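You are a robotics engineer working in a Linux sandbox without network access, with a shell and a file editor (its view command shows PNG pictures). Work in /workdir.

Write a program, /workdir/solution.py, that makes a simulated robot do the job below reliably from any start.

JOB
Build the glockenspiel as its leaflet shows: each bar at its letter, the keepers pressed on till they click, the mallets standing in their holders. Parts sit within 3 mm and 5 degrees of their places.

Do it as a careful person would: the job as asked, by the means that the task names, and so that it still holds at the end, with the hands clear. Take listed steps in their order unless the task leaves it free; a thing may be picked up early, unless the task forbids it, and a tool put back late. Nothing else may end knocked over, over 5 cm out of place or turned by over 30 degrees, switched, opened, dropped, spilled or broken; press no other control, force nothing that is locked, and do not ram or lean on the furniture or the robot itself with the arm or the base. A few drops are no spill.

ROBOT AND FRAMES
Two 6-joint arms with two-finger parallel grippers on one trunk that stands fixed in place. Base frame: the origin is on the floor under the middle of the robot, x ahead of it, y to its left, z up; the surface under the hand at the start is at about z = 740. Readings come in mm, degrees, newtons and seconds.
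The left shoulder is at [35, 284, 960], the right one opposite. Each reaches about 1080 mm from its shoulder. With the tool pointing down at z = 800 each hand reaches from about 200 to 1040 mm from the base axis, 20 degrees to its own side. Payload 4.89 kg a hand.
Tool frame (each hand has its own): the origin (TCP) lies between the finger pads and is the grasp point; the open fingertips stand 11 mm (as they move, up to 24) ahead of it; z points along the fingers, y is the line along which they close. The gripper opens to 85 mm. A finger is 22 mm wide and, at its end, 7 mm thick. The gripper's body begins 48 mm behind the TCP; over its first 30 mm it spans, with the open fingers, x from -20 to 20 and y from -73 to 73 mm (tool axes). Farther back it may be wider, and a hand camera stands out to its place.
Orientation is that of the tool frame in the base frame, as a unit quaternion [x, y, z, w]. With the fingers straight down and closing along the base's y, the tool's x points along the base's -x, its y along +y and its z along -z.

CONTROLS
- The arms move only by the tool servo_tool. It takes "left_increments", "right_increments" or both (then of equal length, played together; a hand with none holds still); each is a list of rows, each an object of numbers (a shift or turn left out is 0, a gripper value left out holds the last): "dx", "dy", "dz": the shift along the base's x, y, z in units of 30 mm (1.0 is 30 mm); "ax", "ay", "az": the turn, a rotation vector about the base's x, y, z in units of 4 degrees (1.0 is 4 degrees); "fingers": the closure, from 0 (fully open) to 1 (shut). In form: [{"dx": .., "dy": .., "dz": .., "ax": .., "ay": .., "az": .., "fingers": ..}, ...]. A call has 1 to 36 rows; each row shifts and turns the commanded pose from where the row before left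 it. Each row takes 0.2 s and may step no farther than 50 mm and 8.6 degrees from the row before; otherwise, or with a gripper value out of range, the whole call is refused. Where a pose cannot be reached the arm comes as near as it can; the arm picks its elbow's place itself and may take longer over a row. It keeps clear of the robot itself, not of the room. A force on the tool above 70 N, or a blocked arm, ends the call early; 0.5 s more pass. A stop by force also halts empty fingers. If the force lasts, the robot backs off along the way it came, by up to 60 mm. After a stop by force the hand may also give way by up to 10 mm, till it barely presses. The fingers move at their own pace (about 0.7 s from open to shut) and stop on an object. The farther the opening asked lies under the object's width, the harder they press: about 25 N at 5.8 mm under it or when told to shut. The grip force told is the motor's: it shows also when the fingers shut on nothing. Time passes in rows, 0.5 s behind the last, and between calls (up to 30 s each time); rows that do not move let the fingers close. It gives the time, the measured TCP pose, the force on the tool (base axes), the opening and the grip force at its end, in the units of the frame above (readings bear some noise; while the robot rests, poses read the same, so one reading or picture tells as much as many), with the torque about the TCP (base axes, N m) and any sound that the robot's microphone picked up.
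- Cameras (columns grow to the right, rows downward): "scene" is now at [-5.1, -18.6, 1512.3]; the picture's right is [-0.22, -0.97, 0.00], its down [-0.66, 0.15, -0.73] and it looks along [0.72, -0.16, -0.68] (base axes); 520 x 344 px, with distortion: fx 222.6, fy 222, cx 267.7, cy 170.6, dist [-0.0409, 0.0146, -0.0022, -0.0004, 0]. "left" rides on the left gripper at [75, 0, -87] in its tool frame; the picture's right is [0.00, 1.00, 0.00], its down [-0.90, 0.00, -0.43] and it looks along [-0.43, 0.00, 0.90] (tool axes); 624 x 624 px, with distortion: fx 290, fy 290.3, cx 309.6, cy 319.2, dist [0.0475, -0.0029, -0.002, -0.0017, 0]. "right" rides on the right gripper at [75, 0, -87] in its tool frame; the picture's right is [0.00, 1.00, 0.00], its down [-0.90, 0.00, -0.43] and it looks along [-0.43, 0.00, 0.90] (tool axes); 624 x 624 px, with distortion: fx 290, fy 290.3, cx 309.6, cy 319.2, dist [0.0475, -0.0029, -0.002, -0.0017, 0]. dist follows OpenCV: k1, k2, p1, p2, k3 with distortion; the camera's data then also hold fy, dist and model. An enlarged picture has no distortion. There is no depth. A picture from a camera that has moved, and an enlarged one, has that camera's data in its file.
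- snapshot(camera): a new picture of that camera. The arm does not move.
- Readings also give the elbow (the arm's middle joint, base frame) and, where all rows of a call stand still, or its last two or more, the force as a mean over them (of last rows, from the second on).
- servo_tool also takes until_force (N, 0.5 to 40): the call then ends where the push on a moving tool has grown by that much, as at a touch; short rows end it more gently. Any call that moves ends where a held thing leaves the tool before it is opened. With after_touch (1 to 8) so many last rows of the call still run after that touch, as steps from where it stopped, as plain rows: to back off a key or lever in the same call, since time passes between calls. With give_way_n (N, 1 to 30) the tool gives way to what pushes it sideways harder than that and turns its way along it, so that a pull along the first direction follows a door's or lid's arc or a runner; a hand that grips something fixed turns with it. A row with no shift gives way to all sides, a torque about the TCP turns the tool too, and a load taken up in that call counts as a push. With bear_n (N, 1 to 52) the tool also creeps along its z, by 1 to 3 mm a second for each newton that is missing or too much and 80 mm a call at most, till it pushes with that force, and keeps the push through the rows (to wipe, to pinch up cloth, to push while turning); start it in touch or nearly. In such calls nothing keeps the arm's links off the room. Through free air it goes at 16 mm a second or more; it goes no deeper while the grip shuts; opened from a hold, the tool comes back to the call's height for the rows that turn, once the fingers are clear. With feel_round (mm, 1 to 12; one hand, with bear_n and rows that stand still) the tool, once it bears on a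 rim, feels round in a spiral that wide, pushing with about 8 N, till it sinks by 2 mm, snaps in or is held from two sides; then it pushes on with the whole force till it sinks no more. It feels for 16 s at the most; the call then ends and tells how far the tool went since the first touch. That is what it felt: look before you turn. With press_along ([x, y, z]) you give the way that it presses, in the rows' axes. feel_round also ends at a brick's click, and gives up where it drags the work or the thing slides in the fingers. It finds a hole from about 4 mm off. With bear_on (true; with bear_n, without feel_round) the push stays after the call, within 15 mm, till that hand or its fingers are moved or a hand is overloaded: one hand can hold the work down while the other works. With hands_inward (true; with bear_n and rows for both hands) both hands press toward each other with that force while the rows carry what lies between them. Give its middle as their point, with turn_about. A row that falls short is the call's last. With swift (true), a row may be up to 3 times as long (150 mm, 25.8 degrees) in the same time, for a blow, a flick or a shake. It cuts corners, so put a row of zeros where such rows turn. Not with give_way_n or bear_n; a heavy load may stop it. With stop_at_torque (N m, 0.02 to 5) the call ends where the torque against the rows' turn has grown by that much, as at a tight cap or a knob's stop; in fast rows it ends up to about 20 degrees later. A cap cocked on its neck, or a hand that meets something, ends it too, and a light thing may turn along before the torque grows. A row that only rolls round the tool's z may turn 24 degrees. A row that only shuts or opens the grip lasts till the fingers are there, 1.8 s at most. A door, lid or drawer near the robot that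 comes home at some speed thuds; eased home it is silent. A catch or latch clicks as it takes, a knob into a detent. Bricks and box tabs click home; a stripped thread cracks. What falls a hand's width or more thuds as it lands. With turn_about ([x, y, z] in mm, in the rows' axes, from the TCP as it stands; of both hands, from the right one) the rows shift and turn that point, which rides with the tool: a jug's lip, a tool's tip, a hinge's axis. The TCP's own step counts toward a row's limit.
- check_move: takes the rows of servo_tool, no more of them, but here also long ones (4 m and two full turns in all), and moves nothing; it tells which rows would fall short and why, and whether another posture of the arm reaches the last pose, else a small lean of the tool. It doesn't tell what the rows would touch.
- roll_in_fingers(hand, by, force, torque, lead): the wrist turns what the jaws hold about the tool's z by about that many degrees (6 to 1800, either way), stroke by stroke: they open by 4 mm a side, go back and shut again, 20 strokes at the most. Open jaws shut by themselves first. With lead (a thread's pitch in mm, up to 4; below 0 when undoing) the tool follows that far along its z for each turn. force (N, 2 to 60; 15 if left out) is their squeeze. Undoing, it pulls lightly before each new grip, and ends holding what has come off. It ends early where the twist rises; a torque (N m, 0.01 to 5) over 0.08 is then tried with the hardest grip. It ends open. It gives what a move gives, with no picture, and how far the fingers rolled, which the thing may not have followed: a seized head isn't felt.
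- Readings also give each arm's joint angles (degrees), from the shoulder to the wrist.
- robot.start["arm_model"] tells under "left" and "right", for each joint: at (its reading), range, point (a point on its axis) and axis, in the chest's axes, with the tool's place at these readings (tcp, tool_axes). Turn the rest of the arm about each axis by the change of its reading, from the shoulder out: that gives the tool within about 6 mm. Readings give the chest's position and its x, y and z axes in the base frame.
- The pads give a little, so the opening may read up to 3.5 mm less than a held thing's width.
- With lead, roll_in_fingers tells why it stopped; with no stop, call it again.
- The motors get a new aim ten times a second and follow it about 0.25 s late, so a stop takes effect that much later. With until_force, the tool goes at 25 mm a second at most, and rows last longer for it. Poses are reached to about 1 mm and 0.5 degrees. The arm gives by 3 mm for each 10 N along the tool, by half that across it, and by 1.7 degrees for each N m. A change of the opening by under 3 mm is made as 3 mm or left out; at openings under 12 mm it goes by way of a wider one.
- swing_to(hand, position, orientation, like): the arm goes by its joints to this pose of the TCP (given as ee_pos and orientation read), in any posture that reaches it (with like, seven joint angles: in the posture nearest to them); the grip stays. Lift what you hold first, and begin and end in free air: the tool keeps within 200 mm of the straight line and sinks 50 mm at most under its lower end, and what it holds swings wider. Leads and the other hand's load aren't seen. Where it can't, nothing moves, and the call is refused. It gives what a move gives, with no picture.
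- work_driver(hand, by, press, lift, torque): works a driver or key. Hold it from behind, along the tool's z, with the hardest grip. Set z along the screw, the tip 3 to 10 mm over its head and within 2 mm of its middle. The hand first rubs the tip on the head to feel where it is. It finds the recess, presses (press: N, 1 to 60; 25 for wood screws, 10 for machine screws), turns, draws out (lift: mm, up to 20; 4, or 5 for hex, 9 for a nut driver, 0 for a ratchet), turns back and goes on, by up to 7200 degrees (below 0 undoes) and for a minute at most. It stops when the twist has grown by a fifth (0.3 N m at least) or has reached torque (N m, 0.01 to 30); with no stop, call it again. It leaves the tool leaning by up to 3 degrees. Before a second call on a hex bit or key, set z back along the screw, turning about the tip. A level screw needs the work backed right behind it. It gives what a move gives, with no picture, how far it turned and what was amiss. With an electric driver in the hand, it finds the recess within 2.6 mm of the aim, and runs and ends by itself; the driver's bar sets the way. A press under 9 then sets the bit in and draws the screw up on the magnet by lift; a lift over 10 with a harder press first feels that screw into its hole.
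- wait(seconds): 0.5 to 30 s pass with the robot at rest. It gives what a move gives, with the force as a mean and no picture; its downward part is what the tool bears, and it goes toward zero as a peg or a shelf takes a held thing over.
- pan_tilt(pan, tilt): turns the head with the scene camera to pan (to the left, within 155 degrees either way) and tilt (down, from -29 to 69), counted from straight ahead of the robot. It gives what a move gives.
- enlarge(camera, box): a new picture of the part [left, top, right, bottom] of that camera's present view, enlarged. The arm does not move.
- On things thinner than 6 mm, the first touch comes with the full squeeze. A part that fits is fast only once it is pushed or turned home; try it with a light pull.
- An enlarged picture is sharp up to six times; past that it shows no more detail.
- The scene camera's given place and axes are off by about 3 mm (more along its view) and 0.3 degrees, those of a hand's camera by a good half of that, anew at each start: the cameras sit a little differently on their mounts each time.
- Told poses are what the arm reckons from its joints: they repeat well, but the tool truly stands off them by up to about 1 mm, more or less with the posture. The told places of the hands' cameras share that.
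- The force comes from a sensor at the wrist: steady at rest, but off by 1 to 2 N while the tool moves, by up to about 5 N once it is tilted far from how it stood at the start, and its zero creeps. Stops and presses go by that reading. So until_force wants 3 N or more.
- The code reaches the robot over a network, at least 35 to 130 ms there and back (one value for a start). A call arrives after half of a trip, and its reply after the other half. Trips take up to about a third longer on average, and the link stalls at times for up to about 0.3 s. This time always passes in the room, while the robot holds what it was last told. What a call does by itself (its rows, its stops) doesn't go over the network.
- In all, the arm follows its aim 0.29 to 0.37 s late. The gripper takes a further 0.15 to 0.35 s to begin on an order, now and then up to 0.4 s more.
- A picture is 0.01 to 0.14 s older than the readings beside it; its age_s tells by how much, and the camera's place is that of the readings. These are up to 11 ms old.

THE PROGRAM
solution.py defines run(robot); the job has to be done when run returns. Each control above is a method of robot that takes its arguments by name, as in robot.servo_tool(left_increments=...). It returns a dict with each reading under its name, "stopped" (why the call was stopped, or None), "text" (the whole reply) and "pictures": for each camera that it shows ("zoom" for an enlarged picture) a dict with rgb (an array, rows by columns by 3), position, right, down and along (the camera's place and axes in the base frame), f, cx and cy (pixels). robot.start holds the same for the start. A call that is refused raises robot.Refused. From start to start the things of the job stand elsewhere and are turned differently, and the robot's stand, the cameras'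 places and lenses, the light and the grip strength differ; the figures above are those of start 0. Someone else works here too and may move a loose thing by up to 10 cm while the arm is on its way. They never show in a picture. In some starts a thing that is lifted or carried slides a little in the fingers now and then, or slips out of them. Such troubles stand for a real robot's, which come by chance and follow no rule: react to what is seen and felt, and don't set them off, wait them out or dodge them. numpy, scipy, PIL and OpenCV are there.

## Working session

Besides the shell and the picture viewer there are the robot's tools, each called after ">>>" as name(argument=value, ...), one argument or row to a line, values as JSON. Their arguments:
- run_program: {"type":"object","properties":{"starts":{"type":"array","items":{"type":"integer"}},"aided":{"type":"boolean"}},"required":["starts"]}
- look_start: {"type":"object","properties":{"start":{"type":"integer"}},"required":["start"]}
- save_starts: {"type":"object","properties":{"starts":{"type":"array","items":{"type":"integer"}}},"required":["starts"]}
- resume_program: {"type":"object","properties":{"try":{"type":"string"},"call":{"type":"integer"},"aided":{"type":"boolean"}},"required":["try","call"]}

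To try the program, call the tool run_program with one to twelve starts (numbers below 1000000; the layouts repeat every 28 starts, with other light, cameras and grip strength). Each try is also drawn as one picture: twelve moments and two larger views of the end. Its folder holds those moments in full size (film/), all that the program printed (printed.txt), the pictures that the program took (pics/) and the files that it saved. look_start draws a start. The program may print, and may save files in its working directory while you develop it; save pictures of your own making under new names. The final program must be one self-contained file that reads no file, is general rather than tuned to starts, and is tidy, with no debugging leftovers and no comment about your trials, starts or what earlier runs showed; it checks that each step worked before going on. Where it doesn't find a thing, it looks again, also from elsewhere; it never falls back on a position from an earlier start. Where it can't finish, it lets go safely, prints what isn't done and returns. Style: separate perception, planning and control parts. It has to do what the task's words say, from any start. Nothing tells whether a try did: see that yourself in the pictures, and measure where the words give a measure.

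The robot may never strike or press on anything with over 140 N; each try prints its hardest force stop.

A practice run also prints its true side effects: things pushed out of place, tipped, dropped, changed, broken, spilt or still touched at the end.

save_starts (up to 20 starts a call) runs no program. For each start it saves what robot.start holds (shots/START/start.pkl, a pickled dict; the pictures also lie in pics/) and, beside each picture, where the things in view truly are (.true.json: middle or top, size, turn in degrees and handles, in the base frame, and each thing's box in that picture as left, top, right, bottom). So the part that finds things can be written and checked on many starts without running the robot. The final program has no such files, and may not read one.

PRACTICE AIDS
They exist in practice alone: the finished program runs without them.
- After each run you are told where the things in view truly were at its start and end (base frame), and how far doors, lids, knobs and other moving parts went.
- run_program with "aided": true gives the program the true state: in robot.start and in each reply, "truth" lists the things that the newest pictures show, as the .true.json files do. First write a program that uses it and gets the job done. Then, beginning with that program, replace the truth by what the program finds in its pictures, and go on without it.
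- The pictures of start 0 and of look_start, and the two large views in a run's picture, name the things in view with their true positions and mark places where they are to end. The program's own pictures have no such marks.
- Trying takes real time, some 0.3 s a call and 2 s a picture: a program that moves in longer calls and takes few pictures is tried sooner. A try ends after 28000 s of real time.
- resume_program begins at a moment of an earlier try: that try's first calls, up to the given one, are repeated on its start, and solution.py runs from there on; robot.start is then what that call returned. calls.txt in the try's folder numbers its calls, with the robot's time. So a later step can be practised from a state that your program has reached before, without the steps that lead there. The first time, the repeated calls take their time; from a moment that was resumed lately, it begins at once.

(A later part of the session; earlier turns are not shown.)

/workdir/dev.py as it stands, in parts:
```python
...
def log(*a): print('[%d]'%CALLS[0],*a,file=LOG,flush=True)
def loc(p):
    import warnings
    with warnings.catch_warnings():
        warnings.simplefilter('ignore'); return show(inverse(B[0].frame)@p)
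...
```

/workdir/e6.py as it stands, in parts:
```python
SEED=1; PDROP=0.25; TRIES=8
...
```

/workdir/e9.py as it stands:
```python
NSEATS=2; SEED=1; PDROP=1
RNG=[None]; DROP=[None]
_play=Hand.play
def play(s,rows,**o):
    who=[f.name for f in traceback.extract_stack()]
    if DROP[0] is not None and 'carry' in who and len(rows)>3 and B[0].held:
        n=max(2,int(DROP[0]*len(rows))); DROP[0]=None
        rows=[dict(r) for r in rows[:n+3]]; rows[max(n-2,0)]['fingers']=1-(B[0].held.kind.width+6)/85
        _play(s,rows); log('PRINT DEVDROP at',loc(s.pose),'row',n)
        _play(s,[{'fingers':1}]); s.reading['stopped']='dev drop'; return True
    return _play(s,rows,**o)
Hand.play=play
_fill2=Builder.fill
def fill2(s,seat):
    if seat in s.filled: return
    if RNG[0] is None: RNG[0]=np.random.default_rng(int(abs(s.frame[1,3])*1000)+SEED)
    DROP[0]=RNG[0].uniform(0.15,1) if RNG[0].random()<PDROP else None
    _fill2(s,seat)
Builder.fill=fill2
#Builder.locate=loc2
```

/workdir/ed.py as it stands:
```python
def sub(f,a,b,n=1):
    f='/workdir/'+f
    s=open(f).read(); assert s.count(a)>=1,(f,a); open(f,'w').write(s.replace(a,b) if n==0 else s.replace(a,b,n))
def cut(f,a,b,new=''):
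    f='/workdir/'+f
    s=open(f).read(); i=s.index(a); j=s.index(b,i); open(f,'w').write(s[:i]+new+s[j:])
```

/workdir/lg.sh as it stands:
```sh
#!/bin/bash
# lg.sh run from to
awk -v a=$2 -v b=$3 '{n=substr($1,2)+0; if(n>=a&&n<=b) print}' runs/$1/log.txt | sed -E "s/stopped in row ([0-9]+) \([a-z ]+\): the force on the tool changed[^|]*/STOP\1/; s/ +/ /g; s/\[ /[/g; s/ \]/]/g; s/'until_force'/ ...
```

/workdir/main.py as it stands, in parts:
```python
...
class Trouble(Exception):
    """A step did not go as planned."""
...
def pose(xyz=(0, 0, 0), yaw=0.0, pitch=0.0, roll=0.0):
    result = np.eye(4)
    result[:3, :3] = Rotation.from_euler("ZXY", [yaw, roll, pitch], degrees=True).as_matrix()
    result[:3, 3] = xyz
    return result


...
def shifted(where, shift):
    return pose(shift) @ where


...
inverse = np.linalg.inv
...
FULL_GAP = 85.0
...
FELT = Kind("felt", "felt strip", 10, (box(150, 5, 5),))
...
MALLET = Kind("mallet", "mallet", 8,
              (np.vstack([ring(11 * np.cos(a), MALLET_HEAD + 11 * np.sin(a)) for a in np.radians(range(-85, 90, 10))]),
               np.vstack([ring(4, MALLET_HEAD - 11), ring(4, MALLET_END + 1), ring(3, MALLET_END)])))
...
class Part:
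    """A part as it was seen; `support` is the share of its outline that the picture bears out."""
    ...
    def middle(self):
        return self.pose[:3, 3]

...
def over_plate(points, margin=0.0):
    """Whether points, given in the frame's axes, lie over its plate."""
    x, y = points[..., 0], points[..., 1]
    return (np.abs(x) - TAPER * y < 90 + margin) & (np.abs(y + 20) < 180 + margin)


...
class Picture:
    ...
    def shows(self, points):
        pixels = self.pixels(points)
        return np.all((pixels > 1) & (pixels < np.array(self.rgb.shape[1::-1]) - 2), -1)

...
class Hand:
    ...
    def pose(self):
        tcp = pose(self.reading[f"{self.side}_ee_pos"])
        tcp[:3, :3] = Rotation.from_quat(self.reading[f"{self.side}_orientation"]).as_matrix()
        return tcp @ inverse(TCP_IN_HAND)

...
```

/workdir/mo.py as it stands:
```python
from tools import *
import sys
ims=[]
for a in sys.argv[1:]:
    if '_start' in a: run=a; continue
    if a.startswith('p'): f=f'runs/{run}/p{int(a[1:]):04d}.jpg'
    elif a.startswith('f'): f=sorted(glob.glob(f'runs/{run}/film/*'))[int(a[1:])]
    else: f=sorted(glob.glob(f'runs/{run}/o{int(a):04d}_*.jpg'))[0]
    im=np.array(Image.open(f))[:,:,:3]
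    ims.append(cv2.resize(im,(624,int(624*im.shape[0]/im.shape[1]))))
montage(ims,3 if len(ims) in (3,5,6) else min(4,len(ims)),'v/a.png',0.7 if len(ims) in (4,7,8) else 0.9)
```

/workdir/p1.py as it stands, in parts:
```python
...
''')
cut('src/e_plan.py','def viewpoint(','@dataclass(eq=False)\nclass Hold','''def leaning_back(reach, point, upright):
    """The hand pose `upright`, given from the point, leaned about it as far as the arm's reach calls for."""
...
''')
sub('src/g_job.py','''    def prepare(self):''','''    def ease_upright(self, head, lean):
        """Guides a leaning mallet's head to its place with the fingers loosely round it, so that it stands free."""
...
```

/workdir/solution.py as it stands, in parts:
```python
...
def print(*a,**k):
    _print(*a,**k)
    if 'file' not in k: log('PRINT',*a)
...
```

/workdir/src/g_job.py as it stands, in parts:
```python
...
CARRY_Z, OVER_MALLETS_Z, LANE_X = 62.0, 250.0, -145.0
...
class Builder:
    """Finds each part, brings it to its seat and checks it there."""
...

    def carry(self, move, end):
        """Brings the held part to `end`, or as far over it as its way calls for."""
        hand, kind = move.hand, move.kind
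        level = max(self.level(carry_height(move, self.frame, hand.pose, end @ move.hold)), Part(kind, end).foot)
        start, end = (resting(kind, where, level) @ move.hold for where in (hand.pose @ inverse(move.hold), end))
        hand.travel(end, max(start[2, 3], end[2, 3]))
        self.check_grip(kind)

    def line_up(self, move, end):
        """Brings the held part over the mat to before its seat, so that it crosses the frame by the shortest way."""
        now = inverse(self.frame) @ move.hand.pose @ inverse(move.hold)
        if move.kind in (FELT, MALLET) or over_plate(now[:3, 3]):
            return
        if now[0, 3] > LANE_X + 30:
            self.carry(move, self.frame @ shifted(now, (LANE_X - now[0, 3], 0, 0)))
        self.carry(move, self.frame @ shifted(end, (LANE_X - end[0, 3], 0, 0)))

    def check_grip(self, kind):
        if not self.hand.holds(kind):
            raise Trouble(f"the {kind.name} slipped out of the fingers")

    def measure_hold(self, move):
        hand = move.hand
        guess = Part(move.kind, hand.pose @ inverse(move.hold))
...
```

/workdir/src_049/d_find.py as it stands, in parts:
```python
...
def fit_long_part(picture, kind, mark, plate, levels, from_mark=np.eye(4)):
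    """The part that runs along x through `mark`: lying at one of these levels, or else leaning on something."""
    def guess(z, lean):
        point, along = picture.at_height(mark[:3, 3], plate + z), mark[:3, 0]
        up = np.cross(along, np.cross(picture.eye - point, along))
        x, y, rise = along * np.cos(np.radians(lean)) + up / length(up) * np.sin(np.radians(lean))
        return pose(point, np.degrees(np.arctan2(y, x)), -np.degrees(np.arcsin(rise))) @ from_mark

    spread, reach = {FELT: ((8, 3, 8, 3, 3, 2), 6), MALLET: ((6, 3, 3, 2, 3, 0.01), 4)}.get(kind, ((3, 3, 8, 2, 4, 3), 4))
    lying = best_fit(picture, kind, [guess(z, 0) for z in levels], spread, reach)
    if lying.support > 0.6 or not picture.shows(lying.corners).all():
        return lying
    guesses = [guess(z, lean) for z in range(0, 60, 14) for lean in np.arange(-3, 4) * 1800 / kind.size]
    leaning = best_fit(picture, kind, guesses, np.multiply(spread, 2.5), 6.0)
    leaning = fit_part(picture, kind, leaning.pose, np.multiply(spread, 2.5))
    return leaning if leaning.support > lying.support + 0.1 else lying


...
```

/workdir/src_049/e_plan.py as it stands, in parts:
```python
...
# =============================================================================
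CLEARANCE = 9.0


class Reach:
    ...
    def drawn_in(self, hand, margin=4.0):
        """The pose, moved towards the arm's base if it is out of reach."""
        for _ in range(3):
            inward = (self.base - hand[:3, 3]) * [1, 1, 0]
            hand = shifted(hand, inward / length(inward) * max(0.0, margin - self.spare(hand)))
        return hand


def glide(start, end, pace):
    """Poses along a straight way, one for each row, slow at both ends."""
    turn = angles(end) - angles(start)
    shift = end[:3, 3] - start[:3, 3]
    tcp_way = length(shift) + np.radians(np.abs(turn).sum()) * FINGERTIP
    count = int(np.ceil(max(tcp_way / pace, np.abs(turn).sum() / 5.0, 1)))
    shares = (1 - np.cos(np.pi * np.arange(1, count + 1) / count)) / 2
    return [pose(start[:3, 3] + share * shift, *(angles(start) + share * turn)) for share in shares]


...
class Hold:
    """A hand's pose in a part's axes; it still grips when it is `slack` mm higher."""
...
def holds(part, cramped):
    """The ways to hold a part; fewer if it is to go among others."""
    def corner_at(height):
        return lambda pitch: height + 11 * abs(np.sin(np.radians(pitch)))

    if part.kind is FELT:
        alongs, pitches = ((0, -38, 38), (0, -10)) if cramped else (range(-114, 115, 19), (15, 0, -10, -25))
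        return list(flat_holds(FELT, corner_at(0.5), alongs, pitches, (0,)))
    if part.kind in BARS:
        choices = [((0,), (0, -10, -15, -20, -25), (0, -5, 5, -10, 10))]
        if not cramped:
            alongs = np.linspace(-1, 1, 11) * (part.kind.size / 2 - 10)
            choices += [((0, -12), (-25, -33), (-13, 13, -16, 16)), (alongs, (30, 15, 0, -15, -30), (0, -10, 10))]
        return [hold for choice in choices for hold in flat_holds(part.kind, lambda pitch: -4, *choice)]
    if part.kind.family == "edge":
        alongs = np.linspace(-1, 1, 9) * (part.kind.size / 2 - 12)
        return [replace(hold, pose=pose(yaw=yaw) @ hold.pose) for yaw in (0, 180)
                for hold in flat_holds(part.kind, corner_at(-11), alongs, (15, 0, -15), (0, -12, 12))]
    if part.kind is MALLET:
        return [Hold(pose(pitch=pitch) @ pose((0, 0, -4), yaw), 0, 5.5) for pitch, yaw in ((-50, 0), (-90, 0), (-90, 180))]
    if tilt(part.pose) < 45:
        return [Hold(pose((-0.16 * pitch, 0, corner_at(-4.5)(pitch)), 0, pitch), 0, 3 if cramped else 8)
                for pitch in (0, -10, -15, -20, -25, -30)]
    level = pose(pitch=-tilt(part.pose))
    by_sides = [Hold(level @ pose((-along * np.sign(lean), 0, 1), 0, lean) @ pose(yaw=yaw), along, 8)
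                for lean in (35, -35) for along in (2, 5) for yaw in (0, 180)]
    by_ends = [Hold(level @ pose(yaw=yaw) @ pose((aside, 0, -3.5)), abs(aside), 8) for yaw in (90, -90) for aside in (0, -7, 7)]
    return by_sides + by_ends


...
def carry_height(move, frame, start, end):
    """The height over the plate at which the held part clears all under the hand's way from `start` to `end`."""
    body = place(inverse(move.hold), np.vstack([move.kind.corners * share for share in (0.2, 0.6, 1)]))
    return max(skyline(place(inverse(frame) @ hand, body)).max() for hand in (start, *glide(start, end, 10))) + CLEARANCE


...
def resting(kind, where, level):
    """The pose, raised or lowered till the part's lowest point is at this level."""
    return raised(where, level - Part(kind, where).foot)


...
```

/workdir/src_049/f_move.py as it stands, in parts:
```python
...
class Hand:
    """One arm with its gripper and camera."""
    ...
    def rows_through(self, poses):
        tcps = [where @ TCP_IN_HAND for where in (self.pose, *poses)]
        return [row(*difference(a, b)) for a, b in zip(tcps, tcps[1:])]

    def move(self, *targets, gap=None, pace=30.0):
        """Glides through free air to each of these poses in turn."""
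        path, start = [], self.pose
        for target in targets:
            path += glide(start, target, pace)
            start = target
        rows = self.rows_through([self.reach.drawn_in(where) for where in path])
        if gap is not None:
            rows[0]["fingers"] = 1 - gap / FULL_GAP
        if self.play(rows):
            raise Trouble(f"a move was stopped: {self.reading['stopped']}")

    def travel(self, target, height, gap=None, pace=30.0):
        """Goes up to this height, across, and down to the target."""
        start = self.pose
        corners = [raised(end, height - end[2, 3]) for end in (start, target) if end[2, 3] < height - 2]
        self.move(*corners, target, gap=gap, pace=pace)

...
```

```bash
cd /workdir && for r in 054_start109 055_start110 056_start111; do echo == $r; ./lg.sh $r 0 9999 200 | grep -E "DEVDROP|SEAT|examine| take " | grep -v "fit take" | head -14; done; ls runs/055_start110/film
```

```text
== 054_start109
[471] SEAT far mallet t 820.6
[475] examine mallet [-238.4 -20.9 0.8] s0.5 -> [-238.5 -21.1 0.1 -89.7 90.3 -0.]
[475] take right cost 23 [-238.5 -18.5 -2.8 -89.7 40.3 -0.] -> [25.0 -180.7 129.4 -0. -50. 0.]
[483] PRINT DEVDROP at [-158.5 -99.7 190.6 -45.0 -4.8 -0.0] row 21
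[492] examine mallet [-175.8 -95.9 4.6] s0.7 -> [-175.3 -96.5 4.3 -55.3 95.9 0.0]
[492] take right cost 49 [-175.5 -96.2 0.3 -55.3 5.9 0.0] -> [-160. -19.8 -8.4 90. -2. 0.]
[509] examine mallet [-160. -20. -4.4] s1.0 -> [-159.3 -20.6 -4.4 90.1 88.4 -0.0]
[509] take right cost 30 [-159.3 -23.1 -5.1 90.1 38.4 -0.0] -> [22.6 -180.7 129.5 -0. -50. 0.]
[533] SEAT near mallet t 944.7
[535] examine mallet [-203.7 -4.9 -1.0] s0.7 -> [-203.4 -6.1 -0.1 89.8 90.7 0.]
[535] take right cost 23 [-203.4 -8.7 -3.1 89.8 40.7 0.] -> [-26.9 -180.7 129.4 -0. -50. 0.]
[549] PRINT DEVDROP at [-128.8 -120.0 192.0 31.9 -17.5 0.1] row 25
[558] examine mallet [-88.3 -39.4 25.2] s0.7 -> [-88.6 -39.1 22.1 43.1 77.0 -0.1]
[558] take right cost 18 [-89.9 -40.3 18.6 43.1 27.0 -0.1] -> [-26.9 -180.7 129.4 -0. -50. 0.]
== 055_start110
[503] SEAT far mallet t 912.1
[507] examine mallet [-238.6 -18.0 0.7] s0.5 -> [-238.0 -21.5 -0.7 -89.7 91.9 -0.]
[507] take right cost 23 [-238.0 -18.8 -3.7 -89.7 41.9 -0.] -> [25.0 -180.7 129.4 -0. -50. 0.]
[517] PRINT DEVDROP at [-227.3 -29.1 191.7 -84.2 36.0 -0.2] row 9
[526] examine mallet [-203.0 -5.5 -0.7] s0.8 -> [-203.1 -6.3 -0.3 89.5 90.6 0.]
[526] take right cost 23 [-203.1 -8.9 -3.4 89.5 40.6 0.] -> [25.0 -180.7 129.4 -0. -50. 0.]
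[553] SEAT near mallet t 1005.2
== 056_start111
[462] SEAT far mallet t 823.8
[466] examine mallet [-238.4 -20.2 -1.] s0.4 -> [-238.2 -21.2 -0.0 -90.0 90.6 -0.]
[466] take right cost 23 [-238.2 -18.6 -3.0 -90.0 40.6 -0.] -> [25.0 -180.7 129.4 -0. -50. 0.]
[474] PRINT DEVDROP at [-224.4 -32.2 190.9 -82.5 33.0 -0.0] row 10
[483] examine mallet [-203.5 -5.6 -1.3] s0.7 -> [-203. -6.2 -0.5 89.7 91.1 0.]
[483] take right cost 23 [-203.0 -8.8 -3.5 89.7 41.1 0.] -> [25.0 -180.7 129.4 -0. -50. 0.]
[507] SEAT near mallet t 915.2
00_0s.png
01_50s.png
02_85s.png
03_126s.png
04_185s.png
05_267s.png
06_415s.png
07_578s.png
08_752s.png
09_879s.png
10_1030s.png
11_1143s.png
```

View /workdir/runs/055_start110/film.png

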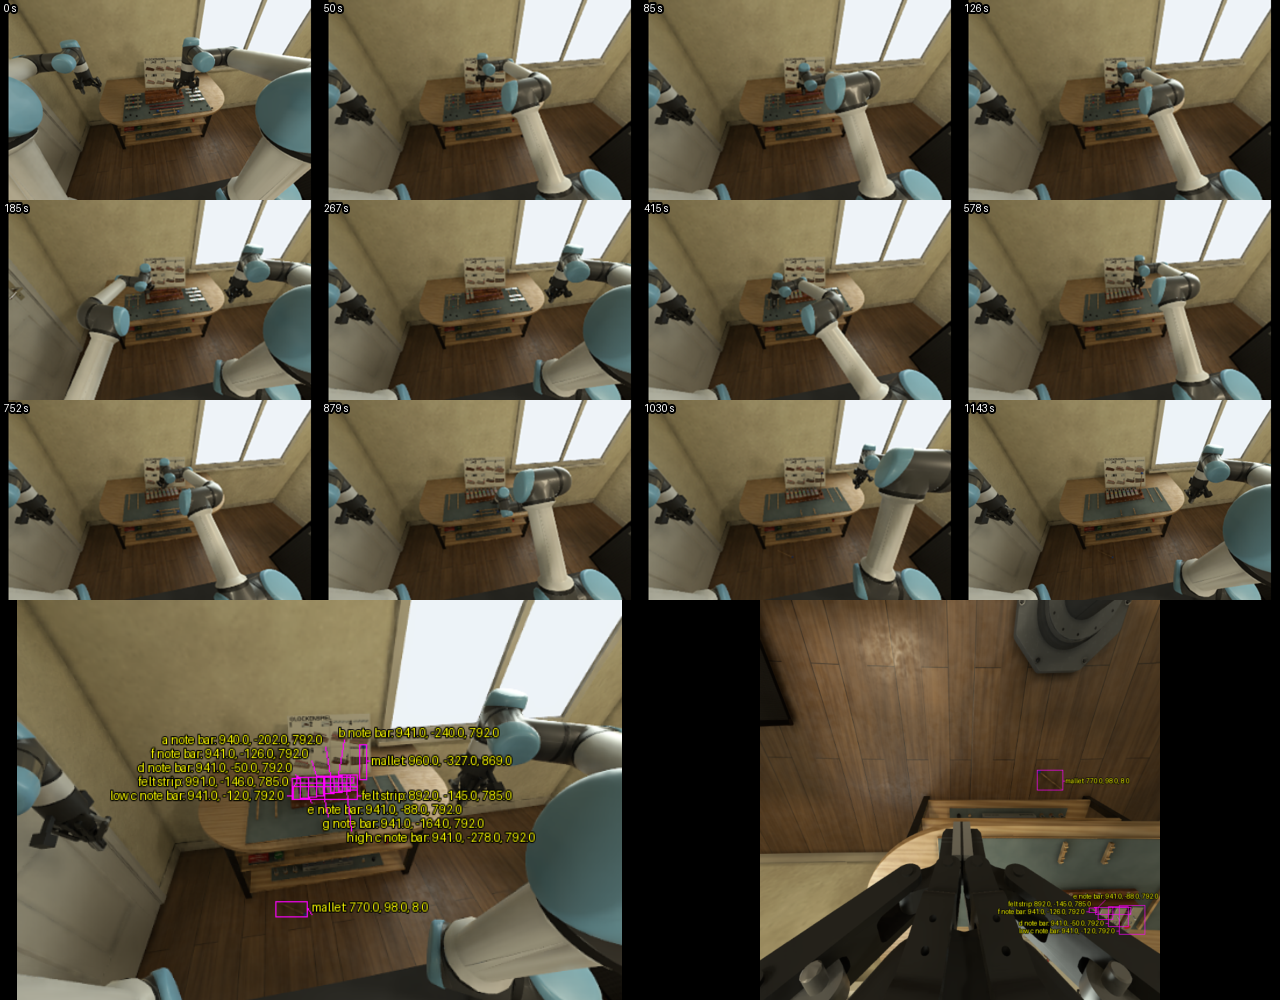

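```bash
cd /workdir && python3 - <<'E'
from ed import *
cut('src/f_move.py','    def move(self','    def travel(','''    def follow(self, path, gap=None):
        """Goes through free air along these poses, a row for each."""
        rows = self.rows_through([self.reach.drawn_in(where) for where in path])
        if gap is not None:
            rows[0]["fingers"] = 1 - gap / FULL_GAP
        if self.play(rows):
            raise Trouble(f"a move was stopped: {self.reading['stopped']}")

    def move(self, *targets, gap=None, pace=PACE):
        """Glides to each of these poses in turn."""
        self.follow([where for ends in zip((self.pose, *targets), targets) for where in glide(*ends, pace)], gap)

''')
sub('src/f_move.py','def travel(self, target, height, gap=None, pace=30.0):','def travel(self, target, height, gap=None):')
sub('src/f_move.py','self.move(*corners, target, gap=gap, pace=pace)','self.move(*corners, target, gap=gap)')
sub('src/e_plan.py','CLEARANCE = 9.0\n','CLEARANCE = 9.0\nPACE = 30.0\n')
sub('src/e_plan.py','def glide(start, end, pace):','def glide(start, end, pace=PACE):')
cut('src/g_job.py','    def carry(self','    def check_grip','''    def carry(self, move, end):
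        """Brings the held part to `end`, or as far over it as its way calls for; its lowest point keeps one level."""
        hand, kind = move.hand, move.kind
        level = max(self.level(carry_height(move, self.frame, hand.pose, end @ move.hold)), Part(kind, end).foot)

        def levelled(where):
            return resting(kind, where @ inverse(move.hold), level) @ move.hold

        start = levelled(hand.pose)
        hand.follow([*glide(hand.pose, start), *map(levelled, glide(start, levelled(end @ move.hold)))])
        self.check_grip(kind)

    def line_up(self, move, end):
        """Brings the held part low over the mat to before the frame: a mallet as it lies, the others to their seats."""
        now = inverse(self.frame) @ move.hand.pose @ inverse(move.hold)
        if move.kind is FELT or over_plate(now[:3, 3]):
            return
        if move.kind is MALLET or now[0, 3] > LANE_X + 30:
            self.carry(move, self.frame @ shifted(now, (LANE_X - now[0, 3], 0, 0)))
        if move.kind is not MALLET:
            self.carry(move, self.frame @ shifted(end, (LANE_X - end[0, 3], 0, 0)))

''')
E
grep -n "pace" src/*.py
cat > drop.py <<'E'
RNG=[None]; DROP=[None]
_play=Hand.play
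def play(s,rows,**o):
    who=[f.name for f in traceback.extract_stack()]
    if DROP[0] is not None and 'carry' in who and len(rows)>3 and B[0].held:
        if DROP[0]>=len(rows): DROP[0]-=len(rows); return _play(s,rows,**o)
        n=max(2,int(DROP[0])); DROP[0]=None
        rows=[dict(r) for r in rows[:n+3]]; rows[min(max(n-2,0),len(rows)-1)]['fingers']=1-(B[0].held.kind.width+6)/85
        _play(s,rows); log('PRINT DEVDROP at',loc(s.pose),'row',n)
        _play(s,[{'fingers':1}]); s.reading['stopped']='dev drop'; return True
    return _play(s,rows,**o)
Hand.play=play
_fill2=Builder.fill
def fill2(s,seat):
    if seat in s.filled: return
    if RNG[0] is None: RNG[0]=np.random.default_rng(int(abs(s.frame[1,3])*1000)+SEED)
    DROP[0]=RNG[0].uniform(*ROWS) if RNG[0].random()<PDROP else None
    _fill2(s,seat)
Builder.fill=fill2
Builder.straighten_mallets=lambda s: None
E
(echo "NSEATS=2; SEED=1; PDROP=1; ROWS=(2,44)"; cat drop.py) > e9.py && python3 mk.py e9.py 049_start109 469 049_start110 501 049_start111 460 049_start105 454 049_start103 446 049_start107 496
```

```text
src/b_kit.py:8:    turn = np.linspace(0, 2 * np.pi, max(4 * round(1.3 * radius), 12), endpoint=False)
src/b_kit.py:26:    pad = lattice(np.linspace(-11, 11, 7), (-2.5, 0, 3.5, 7), (0, 5, 10)).reshape(-1, 3)
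src/b_kit.py:27:    back = lattice(np.linspace(-8, 8, 5), (10, 13), (7, 15, 25)).reshape(-1, 3)
src/c_see.py:108:            expected = last + np.outer(np.linspace(0, 1, 8), span)
src/d_find.py:55:    for reach in np.geomspace(reach, 0.6, 6):
src/d_find.py:148:        lines = place(top, lattice(np.linspace(-50, 50, 30), (-6, 0, 6))[:, :, 0])
src/d_find.py:171:    shifts = lattice(*[np.linspace(-6, 6, 21)] * 2).reshape(-1, 1, 3)
src/e_plan.py:40:def glide(start, end, pace=PACE):
src/e_plan.py:45:    count = int(np.ceil(max(tcp_way / pace, np.abs(turn).sum() / 5.0, 1)))
src/e_plan.py:95:            alongs = np.linspace(-1, 1, 11) * (part.kind.size / 2 - 10)
src/e_plan.py:99:        alongs = np.linspace(-1, 1, 9) * (part.kind.size / 2 - 12)
src/e_plan.py:269:        return np.linspace(*ends, 30)[:, :2]
src/f_move.py:76:    def move(self, *targets, gap=None, pace=PACE):
src/f_move.py:78:        self.follow([where for ends in zip((self.pose, *targets), targets) for where in glide(*ends, pace)], gap)
src/g_job.py:378:        hand.move(shifted(around, lean), pace=10)
src/g_job.py:379:        hand.move(shifted(around, -0.2 * lean), pace=1.5)
src/g_job.py:381:        hand.move(around @ clear, pace=5)
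[819.6, 911.0, 822.6, 782.6, 837.3, 897.3]
```

>>> resume_program(
  try="049_start109",
  call=469,
  aided=true,
)

```text
start 109: the program ran to its end; ended at 1014 s after 103 calls; force stops 0; side effects: none; picture: runs/057_start109/film.png
truly, at the start (base frame, mm): felt strip middle [763.0, -214.0, 753.0], turned -90.0 degrees; mallet middle [652.0, -193.0, 761.0], turned 0.0 degrees; felt strip middle [726.0, -214.0, 753.0], turned -90.0 degrees; mallet middle [687.0, -225.0, 761.0], turned 180.0 degrees; low c note bar middle [829.0, 73.0, 758.0], turned 0.0 degrees; d note bar middle [886.0, -501.0, 758.0], turned 0.0 degrees; e note bar middle [943.0, 73.0, 758.0], turned 0.0 degrees; f note bar middle [772.0, -501.0, 758.0], turned 0.0 degrees; g note bar middle [772.0, 73.0, 758.0], turned 0.0 degrees; a note bar middle [943.0, -501.0, 758.0], turned 0.0 degrees; b note bar middle [886.0, 73.0, 758.0], turned 0.0 degrees; high c note bar middle [829.0, -501.0, 758.0], turned 0.0 degrees; rubber keeper middle [689.0, -75.0, 755.0], turned 27.0 degrees; rubber keeper middle [721.0, -413.0, 755.0], turned -55.0 degrees; rubber keeper middle [668.0, 44.0, 755.0], turned -90.0 degrees; rubber keeper middle [668.0, -472.0, 755.0], turned -90.0 degrees
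truly, at the end (base frame, mm): felt strip middle [941.0, -196.0, 785.0], turned -93.0 degrees; mallet middle [916.0, -376.0, 869.0], turned 47.0 degrees; felt strip middle [842.0, -196.0, 785.0], turned -87.0 degrees; mallet middle [857.0, -378.0, 869.0], turned 59.0 degrees; low c note bar middle [891.0, -61.0, 792.0], turned -90.0 degrees; d note bar middle [892.0, -99.0, 792.0], turned 90.0 degrees; e note bar middle [892.0, -138.0, 792.0], turned -90.0 degrees; f note bar middle [891.0, -176.0, 792.0], turned 90.0 degrees; g note bar middle [891.0, -214.0, 792.0], turned 90.0 degrees; a note bar middle [890.0, -252.0, 792.0], turned 89.0 degrees; b note bar middle [891.0, -289.0, 792.0], turned -90.0 degrees; high c note bar middle [891.0, -329.0, 792.0], turned 90.0 degrees; rubber keeper middle [935.0, -62.0, 802.0], turned 158.0 degrees; rubber keeper middle [922.0, -328.0, 802.0], turned 102.0 degrees
far mallet: a move was stopped: dev drop
near mallet: a move was stopped: dev drop
The glockenspiel is built.
```

>>> resume_program(
  try="049_start110",
  call=501,
  aided=true,
)

```text
start 110: the program ran to its end; ended at 1158 s after 126 calls; force stops 0; side effects: none; picture: runs/058_start110/film.png
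truly, at the start (base frame, mm): felt strip middle [813.0, -164.0, 753.0], turned -90.0 degrees; mallet middle [702.0, -143.0, 761.0], turned 0.0 degrees; felt strip middle [776.0, -164.0, 753.0], turned -90.0 degrees; mallet middle [737.0, -175.0, 761.0], turned 180.0 degrees; low c note bar middle [879.0, 123.0, 758.0], turned 0.0 degrees; d note bar middle [936.0, -451.0, 758.0], turned 0.0 degrees; e note bar middle [993.0, 123.0, 758.0], turned 0.0 degrees; f note bar middle [822.0, -451.0, 758.0], turned 0.0 degrees; g note bar middle [822.0, 123.0, 758.0], turned 0.0 degrees; a note bar middle [993.0, -451.0, 758.0], turned 0.0 degrees; b note bar middle [936.0, 123.0, 758.0], turned 0.0 degrees; high c note bar middle [879.0, -451.0, 758.0], turned 0.0 degrees; rubber keeper middle [737.0, -10.0, 755.0], turned 66.0 degrees; rubber keeper middle [758.0, -379.0, 755.0], turned -90.0 degrees; rubber keeper middle [718.0, 94.0, 755.0], turned -90.0 degrees; rubber keeper middle [705.0, -442.0, 755.0], turned 176.0 degrees
truly, at the end (base frame, mm): felt strip middle [892.0, -145.0, 785.0], turned -87.0 degrees; mallet middle [961.0, -323.0, 869.0], turned 20.0 degrees; felt strip middle [991.0, -146.0, 785.0], turned -93.0 degrees; mallet middle [907.0, -327.0, 869.0], turned 161.0 degrees; low c note bar middle [941.0, -12.0, 792.0], turned 90.0 degrees; d note bar middle [941.0, -50.0, 792.0], turned 90.0 degrees; e note bar middle [941.0, -88.0, 792.0], turned 90.0 degrees; f note bar middle [941.0, -126.0, 792.0], turned 90.0 degrees; g note bar middle [941.0, -164.0, 792.0], turned -90.0 degrees; a note bar middle [940.0, -202.0, 792.0], turned 90.0 degrees; b note bar middle [941.0, -240.0, 792.0], turned -90.0 degrees; high c note bar middle [941.0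, -278.0, 792.0], turned 90.0 degrees; rubber keeper middle [983.0, -50.0, 802.0], turned 82.0 degrees; rubber keeper middle [981.0, -88.0, 802.0], turned -75.0 degrees; rubber keeper middle [985.0, -12.0, 802.0], turned 129.0 degrees; rubber keeper middle [972.0, -278.0, 802.0], turned -23.0 degrees
far mallet: a move was stopped: dev drop
near mallet: a move was stopped: dev drop
The glockenspiel is built.
```

>>> resume_program(
  try="049_start111",
  call=460,
  aided=true,
)

```text
start 111: the program ran to its end; ended at 1095 s after 159 calls; force stops 0; side effects: none; picture: runs/059_start111/film.png
truly, at the start (base frame, mm): felt strip middle [763.0, -264.0, 753.0], turned -90.0 degrees; mallet middle [652.0, -243.0, 761.0], turned 0.0 degrees; felt strip middle [726.0, -264.0, 753.0], turned -90.0 degrees; mallet middle [687.0, -275.0, 761.0], turned 180.0 degrees; low c note bar middle [829.0, 23.0, 758.0], turned 0.0 degrees; d note bar middle [886.0, -551.0, 758.0], turned 0.0 degrees; e note bar middle [943.0, 23.0, 758.0], turned 0.0 degrees; f note bar middle [772.0, -551.0, 758.0], turned 0.0 degrees; g note bar middle [772.0, 23.0, 758.0], turned 0.0 degrees; a note bar middle [943.0, -551.0, 758.0], turned 0.0 degrees; b note bar middle [886.0, 23.0, 758.0], turned 0.0 degrees; high c note bar middle [829.0, -551.0, 758.0], turned 0.0 degrees; rubber keeper middle [739.0, -47.0, 755.0], turned -70.0 degrees; rubber keeper middle [730.0, -463.0, 755.0], turned -168.0 degrees; rubber keeper middle [668.0, -6.0, 755.0], turned -90.0 degrees; rubber keeper middle [652.0, -487.0, 755.0], turned -57.0 degrees
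truly, at the end (base frame, mm): felt strip middle [940.0, -244.0, 785.0], turned -93.0 degrees; mallet middle [916.0, -427.0, 869.0], turned 19.0 degrees; felt strip middle [842.0, -245.0, 785.0], turned -87.0 degrees; mallet middle [814.0, -335.0, 785.0], turned 102.0 degrees; low c note bar middle [891.0, -111.0, 792.0], turned -90.0 degrees; d note bar middle [890.0, -150.0, 792.0], turned 90.0 degrees; e note bar middle [890.0, -187.0, 792.0], turned -90.0 degrees; f note bar middle [892.0, -226.0, 792.0], turned -90.0 degrees; g note bar middle [891.0, -263.0, 792.0], turned -90.0 degrees; a note bar middle [891.0, -301.0, 792.0], turned -90.0 degrees; b note bar middle [892.0, -340.0, 792.0], turned -89.0 degrees; high c note bar middle [891.0, -378.0, 792.0], turned -90.0 degrees; rubber keeper middle [927.0, -264.0, 802.0], turned -165.0 degrees; rubber keeper middle [930.0, -188.0, 802.0], turned -90.0 degrees; rubber keeper middle [925.0, -302.0, 802.0], turned -60.0 degrees; rubber keeper middle [922.0, -378.0, 802.0], turned -158.0 degrees
far mallet: a move was stopped: dev drop
near mallet: a move was stopped: dev drop
near mallet: the fingers missed the mallet
near mallet: it is out of reach
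near mallet: it is out of reach
near mallet: it is out of reach
near mallet: it is out of reach
near mallet: it is out of reach
near mallet: it is out of reach
near mallet: it is out of reach
near mallet: it is out of reach
near mallet: it is out of reach
near mallet: it is out of reach
Not finished: the near mallet could not be put in.
Not put in: near mallet.
```

```bash
cd /workdir && for r in 057_start109 058_start110 059_start111; do echo == $r; ./lg.sh $r 0 9999 150 | grep -E "DEVDROP|examine| take |missed" | grep -v "fit take" | head -13; done; n=$(grep "fingers missed" runs/059_start111/log.txt | head -1 | sed -E 's/\[([0-9]+)\].*/\1/'); ./lg.sh 059_start111 $((n-7)) $((n+1)); ls runs/059_start111/p0*.jpg | tail -22 | tr '\n' ' ' | sed 's/runs.059_start111.//g'
```

```text
== 057_start109
[475] examine mallet [-238.7 -21.4 -2.3] s0.5 -> [-238.5 -21.9 -0.1 -89.6 90.9 -0.]
[475] take right cost 23 [-238.5 -19.3 -3.2 -89.6 40.9 -0.] -> [25.0 -180.7 129.4 -0. -50. 0.]
[483] PRINT DEVDROP at [-119. -83.5 137. -54.3 5.3 -0.0] row 15
[492] examine mallet [-171.6 -88.5 -2.8] s0.8 -> [-171.9 -87.7 -2.4 -84.2 91.4 -0.]
[492] take right cost 33 [-172.1 -85.1 -4.6 -84.2 41.4 -0.] -> [24.2 -180.7 129.4 -0. -50. 0.]
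[524] examine mallet [-203.6 -5.2 -1.0] s0.8 -> [-203.7 -6.0 -0.3 89.8 90.7 -0.]
[524] take right cost 23 [-203.7 -8.6 -3.3 89.8 40.7 -0.] -> [-26.9 -180.7 129.4 -0. -50. 0.]
[535] PRINT DEVDROP at [-103.0 -134. 179.6 24.8 -24.9 -0.0] row 23
[544] examine mallet [-179.5 -90.7 -7.2] s0.9 -> [-179.6 -90.2 -5.7 99.4 89.4 -0.0]
[544] take right cost 34 [-179.2 -92.7 -4.9 99.4 39.4 -0.0] -> [-30.8 -180.7 129.4 -0. -50. 0.]
== 058_start110
[507] examine mallet [-238.7 -18.1 0.2] s0.5 -> [-238.0 -21.4 -0.6 -89.7 91.7 -0.]
[507] take right cost 23 [-238.1 -18.7 -3.6 -89.7 41.7 -0.] -> [25.0 -180.7 129.4 -0. -50. 0.]
[515] PRINT DEVDROP at [-144.6 -21.2 70.9 -88.9 40.3 -0.0] row 2
[524] examine mallet [-144.9 -21.3 -6.4] s0.8 -> [-144.8 -21.1 -5.8 -89.9 90.1 0.]
[524] take right cost 37 [-144.8 -21.1 -9.8 -89.9 0.1 0.] -> [-160. -19.8 -8.4 90. -2. 0.]
[540] examine mallet [-160. -20. -4.4] s1.0 -> [-159.6 -22.3 -4.8 89.7 88.6 0.0]
[540] take right cost 31 [-159.6 -24.8 -5.1 89.7 38.6 0.0] -> [22.2 -180.7 129.5 -0. -50. 0.]
[567] examine mallet [-203.8 -5.4 -1.0] s0.8 -> [-203.5 -5.8 -0.6 89.8 90.8 0.]
[567] take right cost 23 [-203.6 -8.4 -3.6 89.8 40.8 0.] -> [-26.9 -180.7 129.4 -0. -50. 0.]
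[575] PRINT DEVDROP at [-117.7 -90.9 151.3 46.9 -2.8 0.1] row 17
[584] examine mallet [-118.5 -46.0 0.5] s0.8 -> [-118.6 -46.2 0.6 61.3 87.9 -0.0]
[584] take right cost 34 [-118.5 -46.0 -3.3 61.3 -2.1 -0.0] -> [-160. -19.8 -8.4 90. -2. 0.]
[602] examine mallet [-160. -20. -4.4] s1.0 -> [-159.5 -24.3 -5.9 89.4 89.0 0.]
== 059_start111
[466] examine mallet [-238.2 -20.2 -2.4] s0.4 -> [-238.1 -21.3 -0.0 -90.0 90.7 -0.]
[466] take right cost 23 [-238.1 -18.7 -3.0 -90.0 40.7 -0.] -> [25.0 -180.7 129.4 -0. -50. 0.]
[474] PRINT DEVDROP at [-143.8 -20.9 69.2 -88.8 39.3 0.2] row 2
[483] examine mallet [-144.6 -22.2 -6.7] s0.7 -> [-145.1 -21.7 -6.0 -89.8 90.3 0.]
[483] take right cost 37 [-145.1 -21.7 -10.0 -89.8 0.3 0.] -> [-160. -19.8 -8.4 90. -2. 0.]
[500] examine mallet [-160. -20. -4.4] s1.0 -> [-160.5 -22.9 -4.6 90.1 88.5 -0.0]
[500] take right cost 30 [-160.5 -25.4 -5.1 90.1 38.5 -0.0] -> [22.4 -180.7 129.5 -0. -50. 0.]
[528] examine mallet [-203.5 -6.1 -0.7] s0.7 -> [-203.1 -6.7 0.1 89.8 90.3 -0.]
[528] take right cost 23 [-203.2 -9.3 -2.9 89.8 40.3 -0.] -> [-26.9 -180.7 129.4 -0. -50. 0.]
[540] PRINT DEVDROP at [-99.1 -145.7 186.7 18.1 -31.6 0.2] row 25
[551] examine mallet [-51.4 -84.3 36.0] s0.6 -> [-53.1 -84.7 46.0 27.6 90.3 0.]
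[551] take right cost 33 [-53.1 -84.7 42.0 27.6 0.3 0.] -> [-160. -19.8 -8.4 90. -2. 0.]
[556] PRINT near mallet: the fingers missed the mallet
[551] examine mallet [-51.4 -84.3 36.0] s0.6 -> [-53.1 -84.7 46.0 27.6 90.3 0.]
[551] take right cost 33 [-53.1 -84.7 42.0 27.6 0.3 0.] -> [-160. -19.8 -8.4 90. -2. 0.]
[553] fit take mallet s0.5 [-53.9 -85.2 45.9 27.8 90.2 0.] d [0.0 -0.0 -1.0 -0.2 -0.0 -0.] off 1.1
[555] r 16 {uf: 5} [-54.2 -85.1 41.7 28.0 0.4 0.1] F [-1.3 0.3 0.1] T [-0.5 -2.1 -0.1] gap 14.7 0.1 
[556] r 1 {} [-53.9 -85.2 42.6 28.0 0.3 0.0] F [-1.4 0. 1.8] T [-0.2 -1.9 0.1] gap 0.0 23.8 
[556] PRINT near mallet: the fingers missed the mallet
[557] r 1 {} [-54.0 -85.1 42.4 28.0 0.3 0.0] F [-1.6 0.4 0.3] T [-0.7 -2.4 0.] gap 6.1 0.0 
p0576.jpg p0578.jpg p0580.jpg p0582.jpg p0584.jpg p0586.jpg p0588.jpg p0590.jpg p0592.jpg p0594.jpg p0596.jpg p0598.jpg p0600.jpg p0602.jpg p0604.jpg p0606.jpg p0608.jpg p0610.jpg p0612.jpg p0614.jpg p0616.jpg p0618.jpg 
```

```bash
cd /workdir && ./lg.sh 059_start111 557 584 150 | grep -E "examine| take " | head -5; python3 mo.py 059_start111 p551 553 p618
```

```text
[564] examine mallet [-57.5 -78.7 32.8] s0.7 -> [-55.6 -78.4 28.3 28.9 74.1 -0.0]
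[570] examine mallet [-57.5 -79.1 33.2] s0.7 -> [-54.2 -78.3 24.6 28.7 75.9 -0.2]
[576] examine mallet [-57.3 -78.3 34.5] s0.7 -> [-54.5 -78.4 25.4 28.7 75.5 -0.2]
[582] examine mallet [-57.6 -78.6 33.2] s0.7 -> [-54.5 -77.8 25.7 28.7 75.6 -0.2]
```

View /workdir/v/a.png

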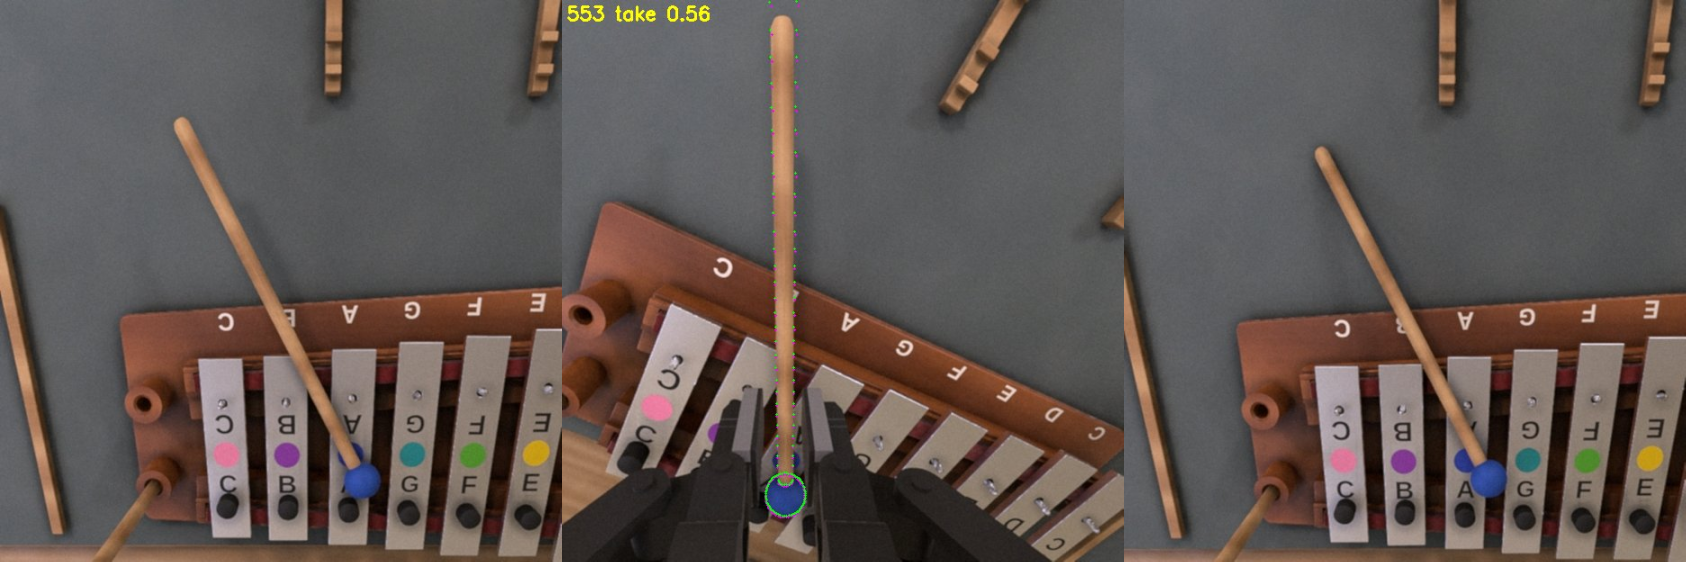

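```bash
cd /workdir && python3 - <<'E'
from ed import *
sub('src/e_plan.py','''        return [Hold(pose(pitch=pitch) @ pose((0, 0, -4), yaw), 0, 5.5) for pitch, yaw in ((-50, 0), (-90, 0), (-90, 180))]
''','''        return [Hold(pose((0, 0, along), 0, pitch) @ pose((0, 0, -4), yaw), 0.3 * abs(along), 5.5)
                for along in ((0,) if cramped else (0, 35, -35, -70, -100))
                for pitch, yaw in ((-50, 0), (-90, 0), (-90, 180))]
''')
sub('src/d_find.py','''    if lying.support > 0.6 or not picture.shows(lying.corners).all():
''','''    borne = np.abs(lying.middle[2] - plate - levels).min() < 12
    if borne and lying.support > 0.6 or not picture.shows(lying.corners).all():
''')
sub('src/d_find.py','leaning.support > lying.support + 0.1 else','leaning.support > lying.support + 0.1 * borne else')
E
sed -n '/^54[0-9] /p' runs/059_start111/calls.txt | cut -c1-100; python3 mk.py e5.py 059_start111 545
```

```text
540 985.4 s servo_tool
541 986.8 s servo_tool
542 988.2 s servo_tool
543 989.4 s servo_tool
544 992.8 s servo_tool
545 992.9 s enlarge
546 994.4 s servo_tool
547 994.5 s enlarge
548 996.4 s servo_tool
549 996.6 s enlarge
[992.9]
```

>>> resume_program(
  try="059_start111",
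  call=545,
  aided=true,
)

```text
start 111: the program ran to its end; ended at 1199 s after 116 calls; force stops 0; side effects: none; picture: runs/060_start111/film.png
truly, at the start (base frame, mm): felt strip middle [763.0, -264.0, 753.0], turned -90.0 degrees; mallet middle [652.0, -243.0, 761.0], turned 0.0 degrees; felt strip middle [726.0, -264.0, 753.0], turned -90.0 degrees; mallet middle [687.0, -275.0, 761.0], turned 180.0 degrees; low c note bar middle [829.0, 23.0, 758.0], turned 0.0 degrees; d note bar middle [886.0, -551.0, 758.0], turned 0.0 degrees; e note bar middle [943.0, 23.0, 758.0], turned 0.0 degrees; f note bar middle [772.0, -551.0, 758.0], turned 0.0 degrees; g note bar middle [772.0, 23.0, 758.0], turned 0.0 degrees; a note bar middle [943.0, -551.0, 758.0], turned 0.0 degrees; b note bar middle [886.0, 23.0, 758.0], turned 0.0 degrees; high c note bar middle [829.0, -551.0, 758.0], turned 0.0 degrees; rubber keeper middle [739.0, -47.0, 755.0], turned -70.0 degrees; rubber keeper middle [730.0, -463.0, 755.0], turned -168.0 degrees; rubber keeper middle [668.0, -6.0, 755.0], turned -90.0 degrees; rubber keeper middle [652.0, -487.0, 755.0], turned -57.0 degrees
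truly, at the end (base frame, mm): felt strip middle [940.0, -244.0, 785.0], turned -93.0 degrees; mallet middle [913.0, -425.0, 869.0], turned 19.0 degrees; felt strip middle [842.0, -245.0, 785.0], turned -87.0 degrees; mallet middle [861.0, -426.0, 869.0], turned 135.0 degrees; low c note bar middle [891.0, -111.0, 792.0], turned -90.0 degrees; d note bar middle [890.0, -150.0, 792.0], turned 90.0 degrees; e note bar middle [890.0, -187.0, 792.0], turned -90.0 degrees; f note bar middle [892.0, -226.0, 792.0], turned -90.0 degrees; g note bar middle [891.0, -263.0, 792.0], turned -90.0 degrees; a note bar middle [891.0, -301.0, 792.0], turned -90.0 degrees; b note bar middle [891.0, -340.0, 792.0], turned -90.0 degrees; high c note bar middle [891.0, -378.0, 792.0], turned -90.0 degrees
near mallet: the fingers missed the mallet
near mallet: the fingers missed the mallet
near mallet: the fingers missed the mallet
The glockenspiel is built.
```

```bash
cd /workdir && ./lg.sh 060_start111 0 9999 150 | grep -E "examine| take |missed|ease|head" | head -34
```

```text
[549] examine mallet [-203.5 -6.1 -0.7] s0.7 -> None
[559] examine mallet [-51.3 -84.4 36.1] s0.6 -> [-53.8 -84.6 48.1 27.6 91.0 0.0]
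[559] take right cost 34 [-53.9 -84.7 44.1 27.6 1.0 0.0] -> [-160. -19.8 -8.4 90. -2. 0.]
[561] fit take mallet s0.5 [-54.4 -85.0 48.0 27.8 90.9 0.0] d [0.0 -0.0 -0.6 -0.1 -0.0 -0.] off 0.7
[566] PRINT near mallet: the fingers missed the mallet
[574] examine mallet [-51.8 -84.7 36.8] s0.6 -> [-53.0 -84.8 47.5 27.6 90.7 0.0]
[574] take right cost 44 [-84.0 -101.1 43.9 27.6 0.7 0.0] -> [-160. -54.8 -9.6 90. -2. 0.]
[576] fit take mallet s0.5 [-54.8 -86.3 47.4 27.8 90.7 0.0] d [0.0 -0.4 -2.3 -0.2 -0.0 -0.] off 2.5
[579] PRINT near mallet: the fingers missed the mallet
[587] examine mallet [-51.1 -84.6 35.9] s0.6 -> [-53.5 -84.8 48.0 27.6 91.1 -0.]
[587] take right cost 46 [-22.6 -68.6 43.9 27.6 1.1 -0.] -> [-160. 15.0 -6.6 90. -2. 0.]
[589] fit take mallet s0.4 [-54.2 -85.3 47.9 27.9 91.1 0.] d [0.1 -0.1 -0.8 -0.2 -0. -0.] off 1.0
[593] PRINT near mallet: the fingers missed the mallet
[601] examine mallet [-51.2 -84.5 36.5] s0.6 -> [-52.5 -84.5 39.1 27.9 84.6 0.0]
[601] take right cost 55 [-113.7 -117.0 28.6 27.9 -5.3 0.0] -> [-160. -89.8 -10.8 90. -2. 0.]
[603] fit take mallet s0.6 [-53.0 -84.9 38.7 27.9 84.7 0.0] d [0.3 -0.1 -0.7 0.0 0.0 0.] off 0.8
[617] examine mallet [-160. -20. -4.4] s1.0 -> [-159.1 -18.5 -5.1 90.0 88.8 -0.0]
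[617] take right cost 32 [-159.1 -21.0 -5.0 90.0 38.8 -0.0] -> [-30.1 -180.7 129.4 -0. -50. 0.]
[619] fit take mallet s0.5 [-160. -17.8 -5.4 90.2 88.7 -0.0] d [0.2 0.8 0.6 -0.1 -0.1 0.] off 1.2
[643] head [-0.4 -0.5 0.]
[647] head [5.8 -3.6 0.]
[647] head [-0.4 -0.6 0.]
[647] ease [22. -180.7 207.] [5.8 -3.6 0.]
[658] head [-0.8 -0.4 0.]
[658] head [-0.8 -0.7 0.]
```

```bash
cd /workdir && python3 mk.py && cat > lint.py <<'E'
import ast,re,collections
src=open('solution.py').read(); t=ast.parse(src)
words=collections.Counter(re.findall(r'[A-Za-z_]\w*',src))
for n in ast.walk(t):
    names=[]
    if isinstance(n,(ast.FunctionDef,ast.ClassDef)): names=[n.name]
    if isinstance(n,ast.Name) and isinstance(n.ctx,ast.Store): names=[n.id]
    if isinstance(n,ast.Attribute) and isinstance(n.ctx,ast.Store): names=[n.attr]
    if isinstance(n,ast.alias): names=[n.asname or n.name]
    for x in names:
        if words[x]<2 and x not in('run','__init__'): print('unused',x)
    if isinstance(n,ast.FunctionDef):
        loads={m.id for m in ast.walk(n) if isinstance(m,ast.Name) and isinstance(m.ctx,ast.Load)}
        stores={m.id for m in ast.walk(n) if isinstance(m,ast.Name) and isinstance(m.ctx,ast.Store)}|{a.arg for a in n.args.args}
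        for x in stores-loads-{'_','self'}: print('unused local',n.name,x)
for i,l in enumerate(src.split('\n'),1):
    if len(l)>120: print(i,len(l),l)
print(len(src.split('\n')),'lines')
E
python3 lint.py
```

```text
unused local grounded roll
unused local grounded pitch
192 123     """A part's place in the frame. It is guided over the last `depth` mm, and is in if it lacks only `slack` at `push`."""
521 122     spread, reach = {FELT: ((8, 3, 8, 3, 3, 2), 6), MALLET: ((6, 3, 3, 2, 3, 0.01), 4)}.get(kind, ((3, 3, 8, 2, 4, 3), 4))
621 124     return [middle for middle, long, short, _, _ in plan.blobs((blue > 0.4) & (red < 0.1), 270, most) if long < 1.8 * short]
846 128     by_ends = [Hold(level @ pose(yaw=yaw) @ pose((aside, 0, -3.5)), abs(aside), 8) for yaw in (90, -90) for aside in (0, -7, 7)]
936 123                 put, end = min(((cost + self.strain(hand, frame, end @ held) + length(difference(start, end)[1]) / 45, end)
954 125         cost, hand, end = min(((self.strain(hand, frame, end), hand, end) for hand in self.hands for end in ends), key=first)
983 121     return max(skyline(place(inverse(frame) @ hand, body)).max() for hand in (start, *glide(start, end, 10))) + CLEARANCE
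1274 121                 part = self.examine(min(hints, key=lambda hint: length(hint.middle - near) + 500 * (hint.support < 0.7)))
1484 130         elif move := self.planner.to_spot(part, self.frame, seat, free_spots(part.kind, self.frame, self.rack_slots, self.loose)):
1565 lines
```

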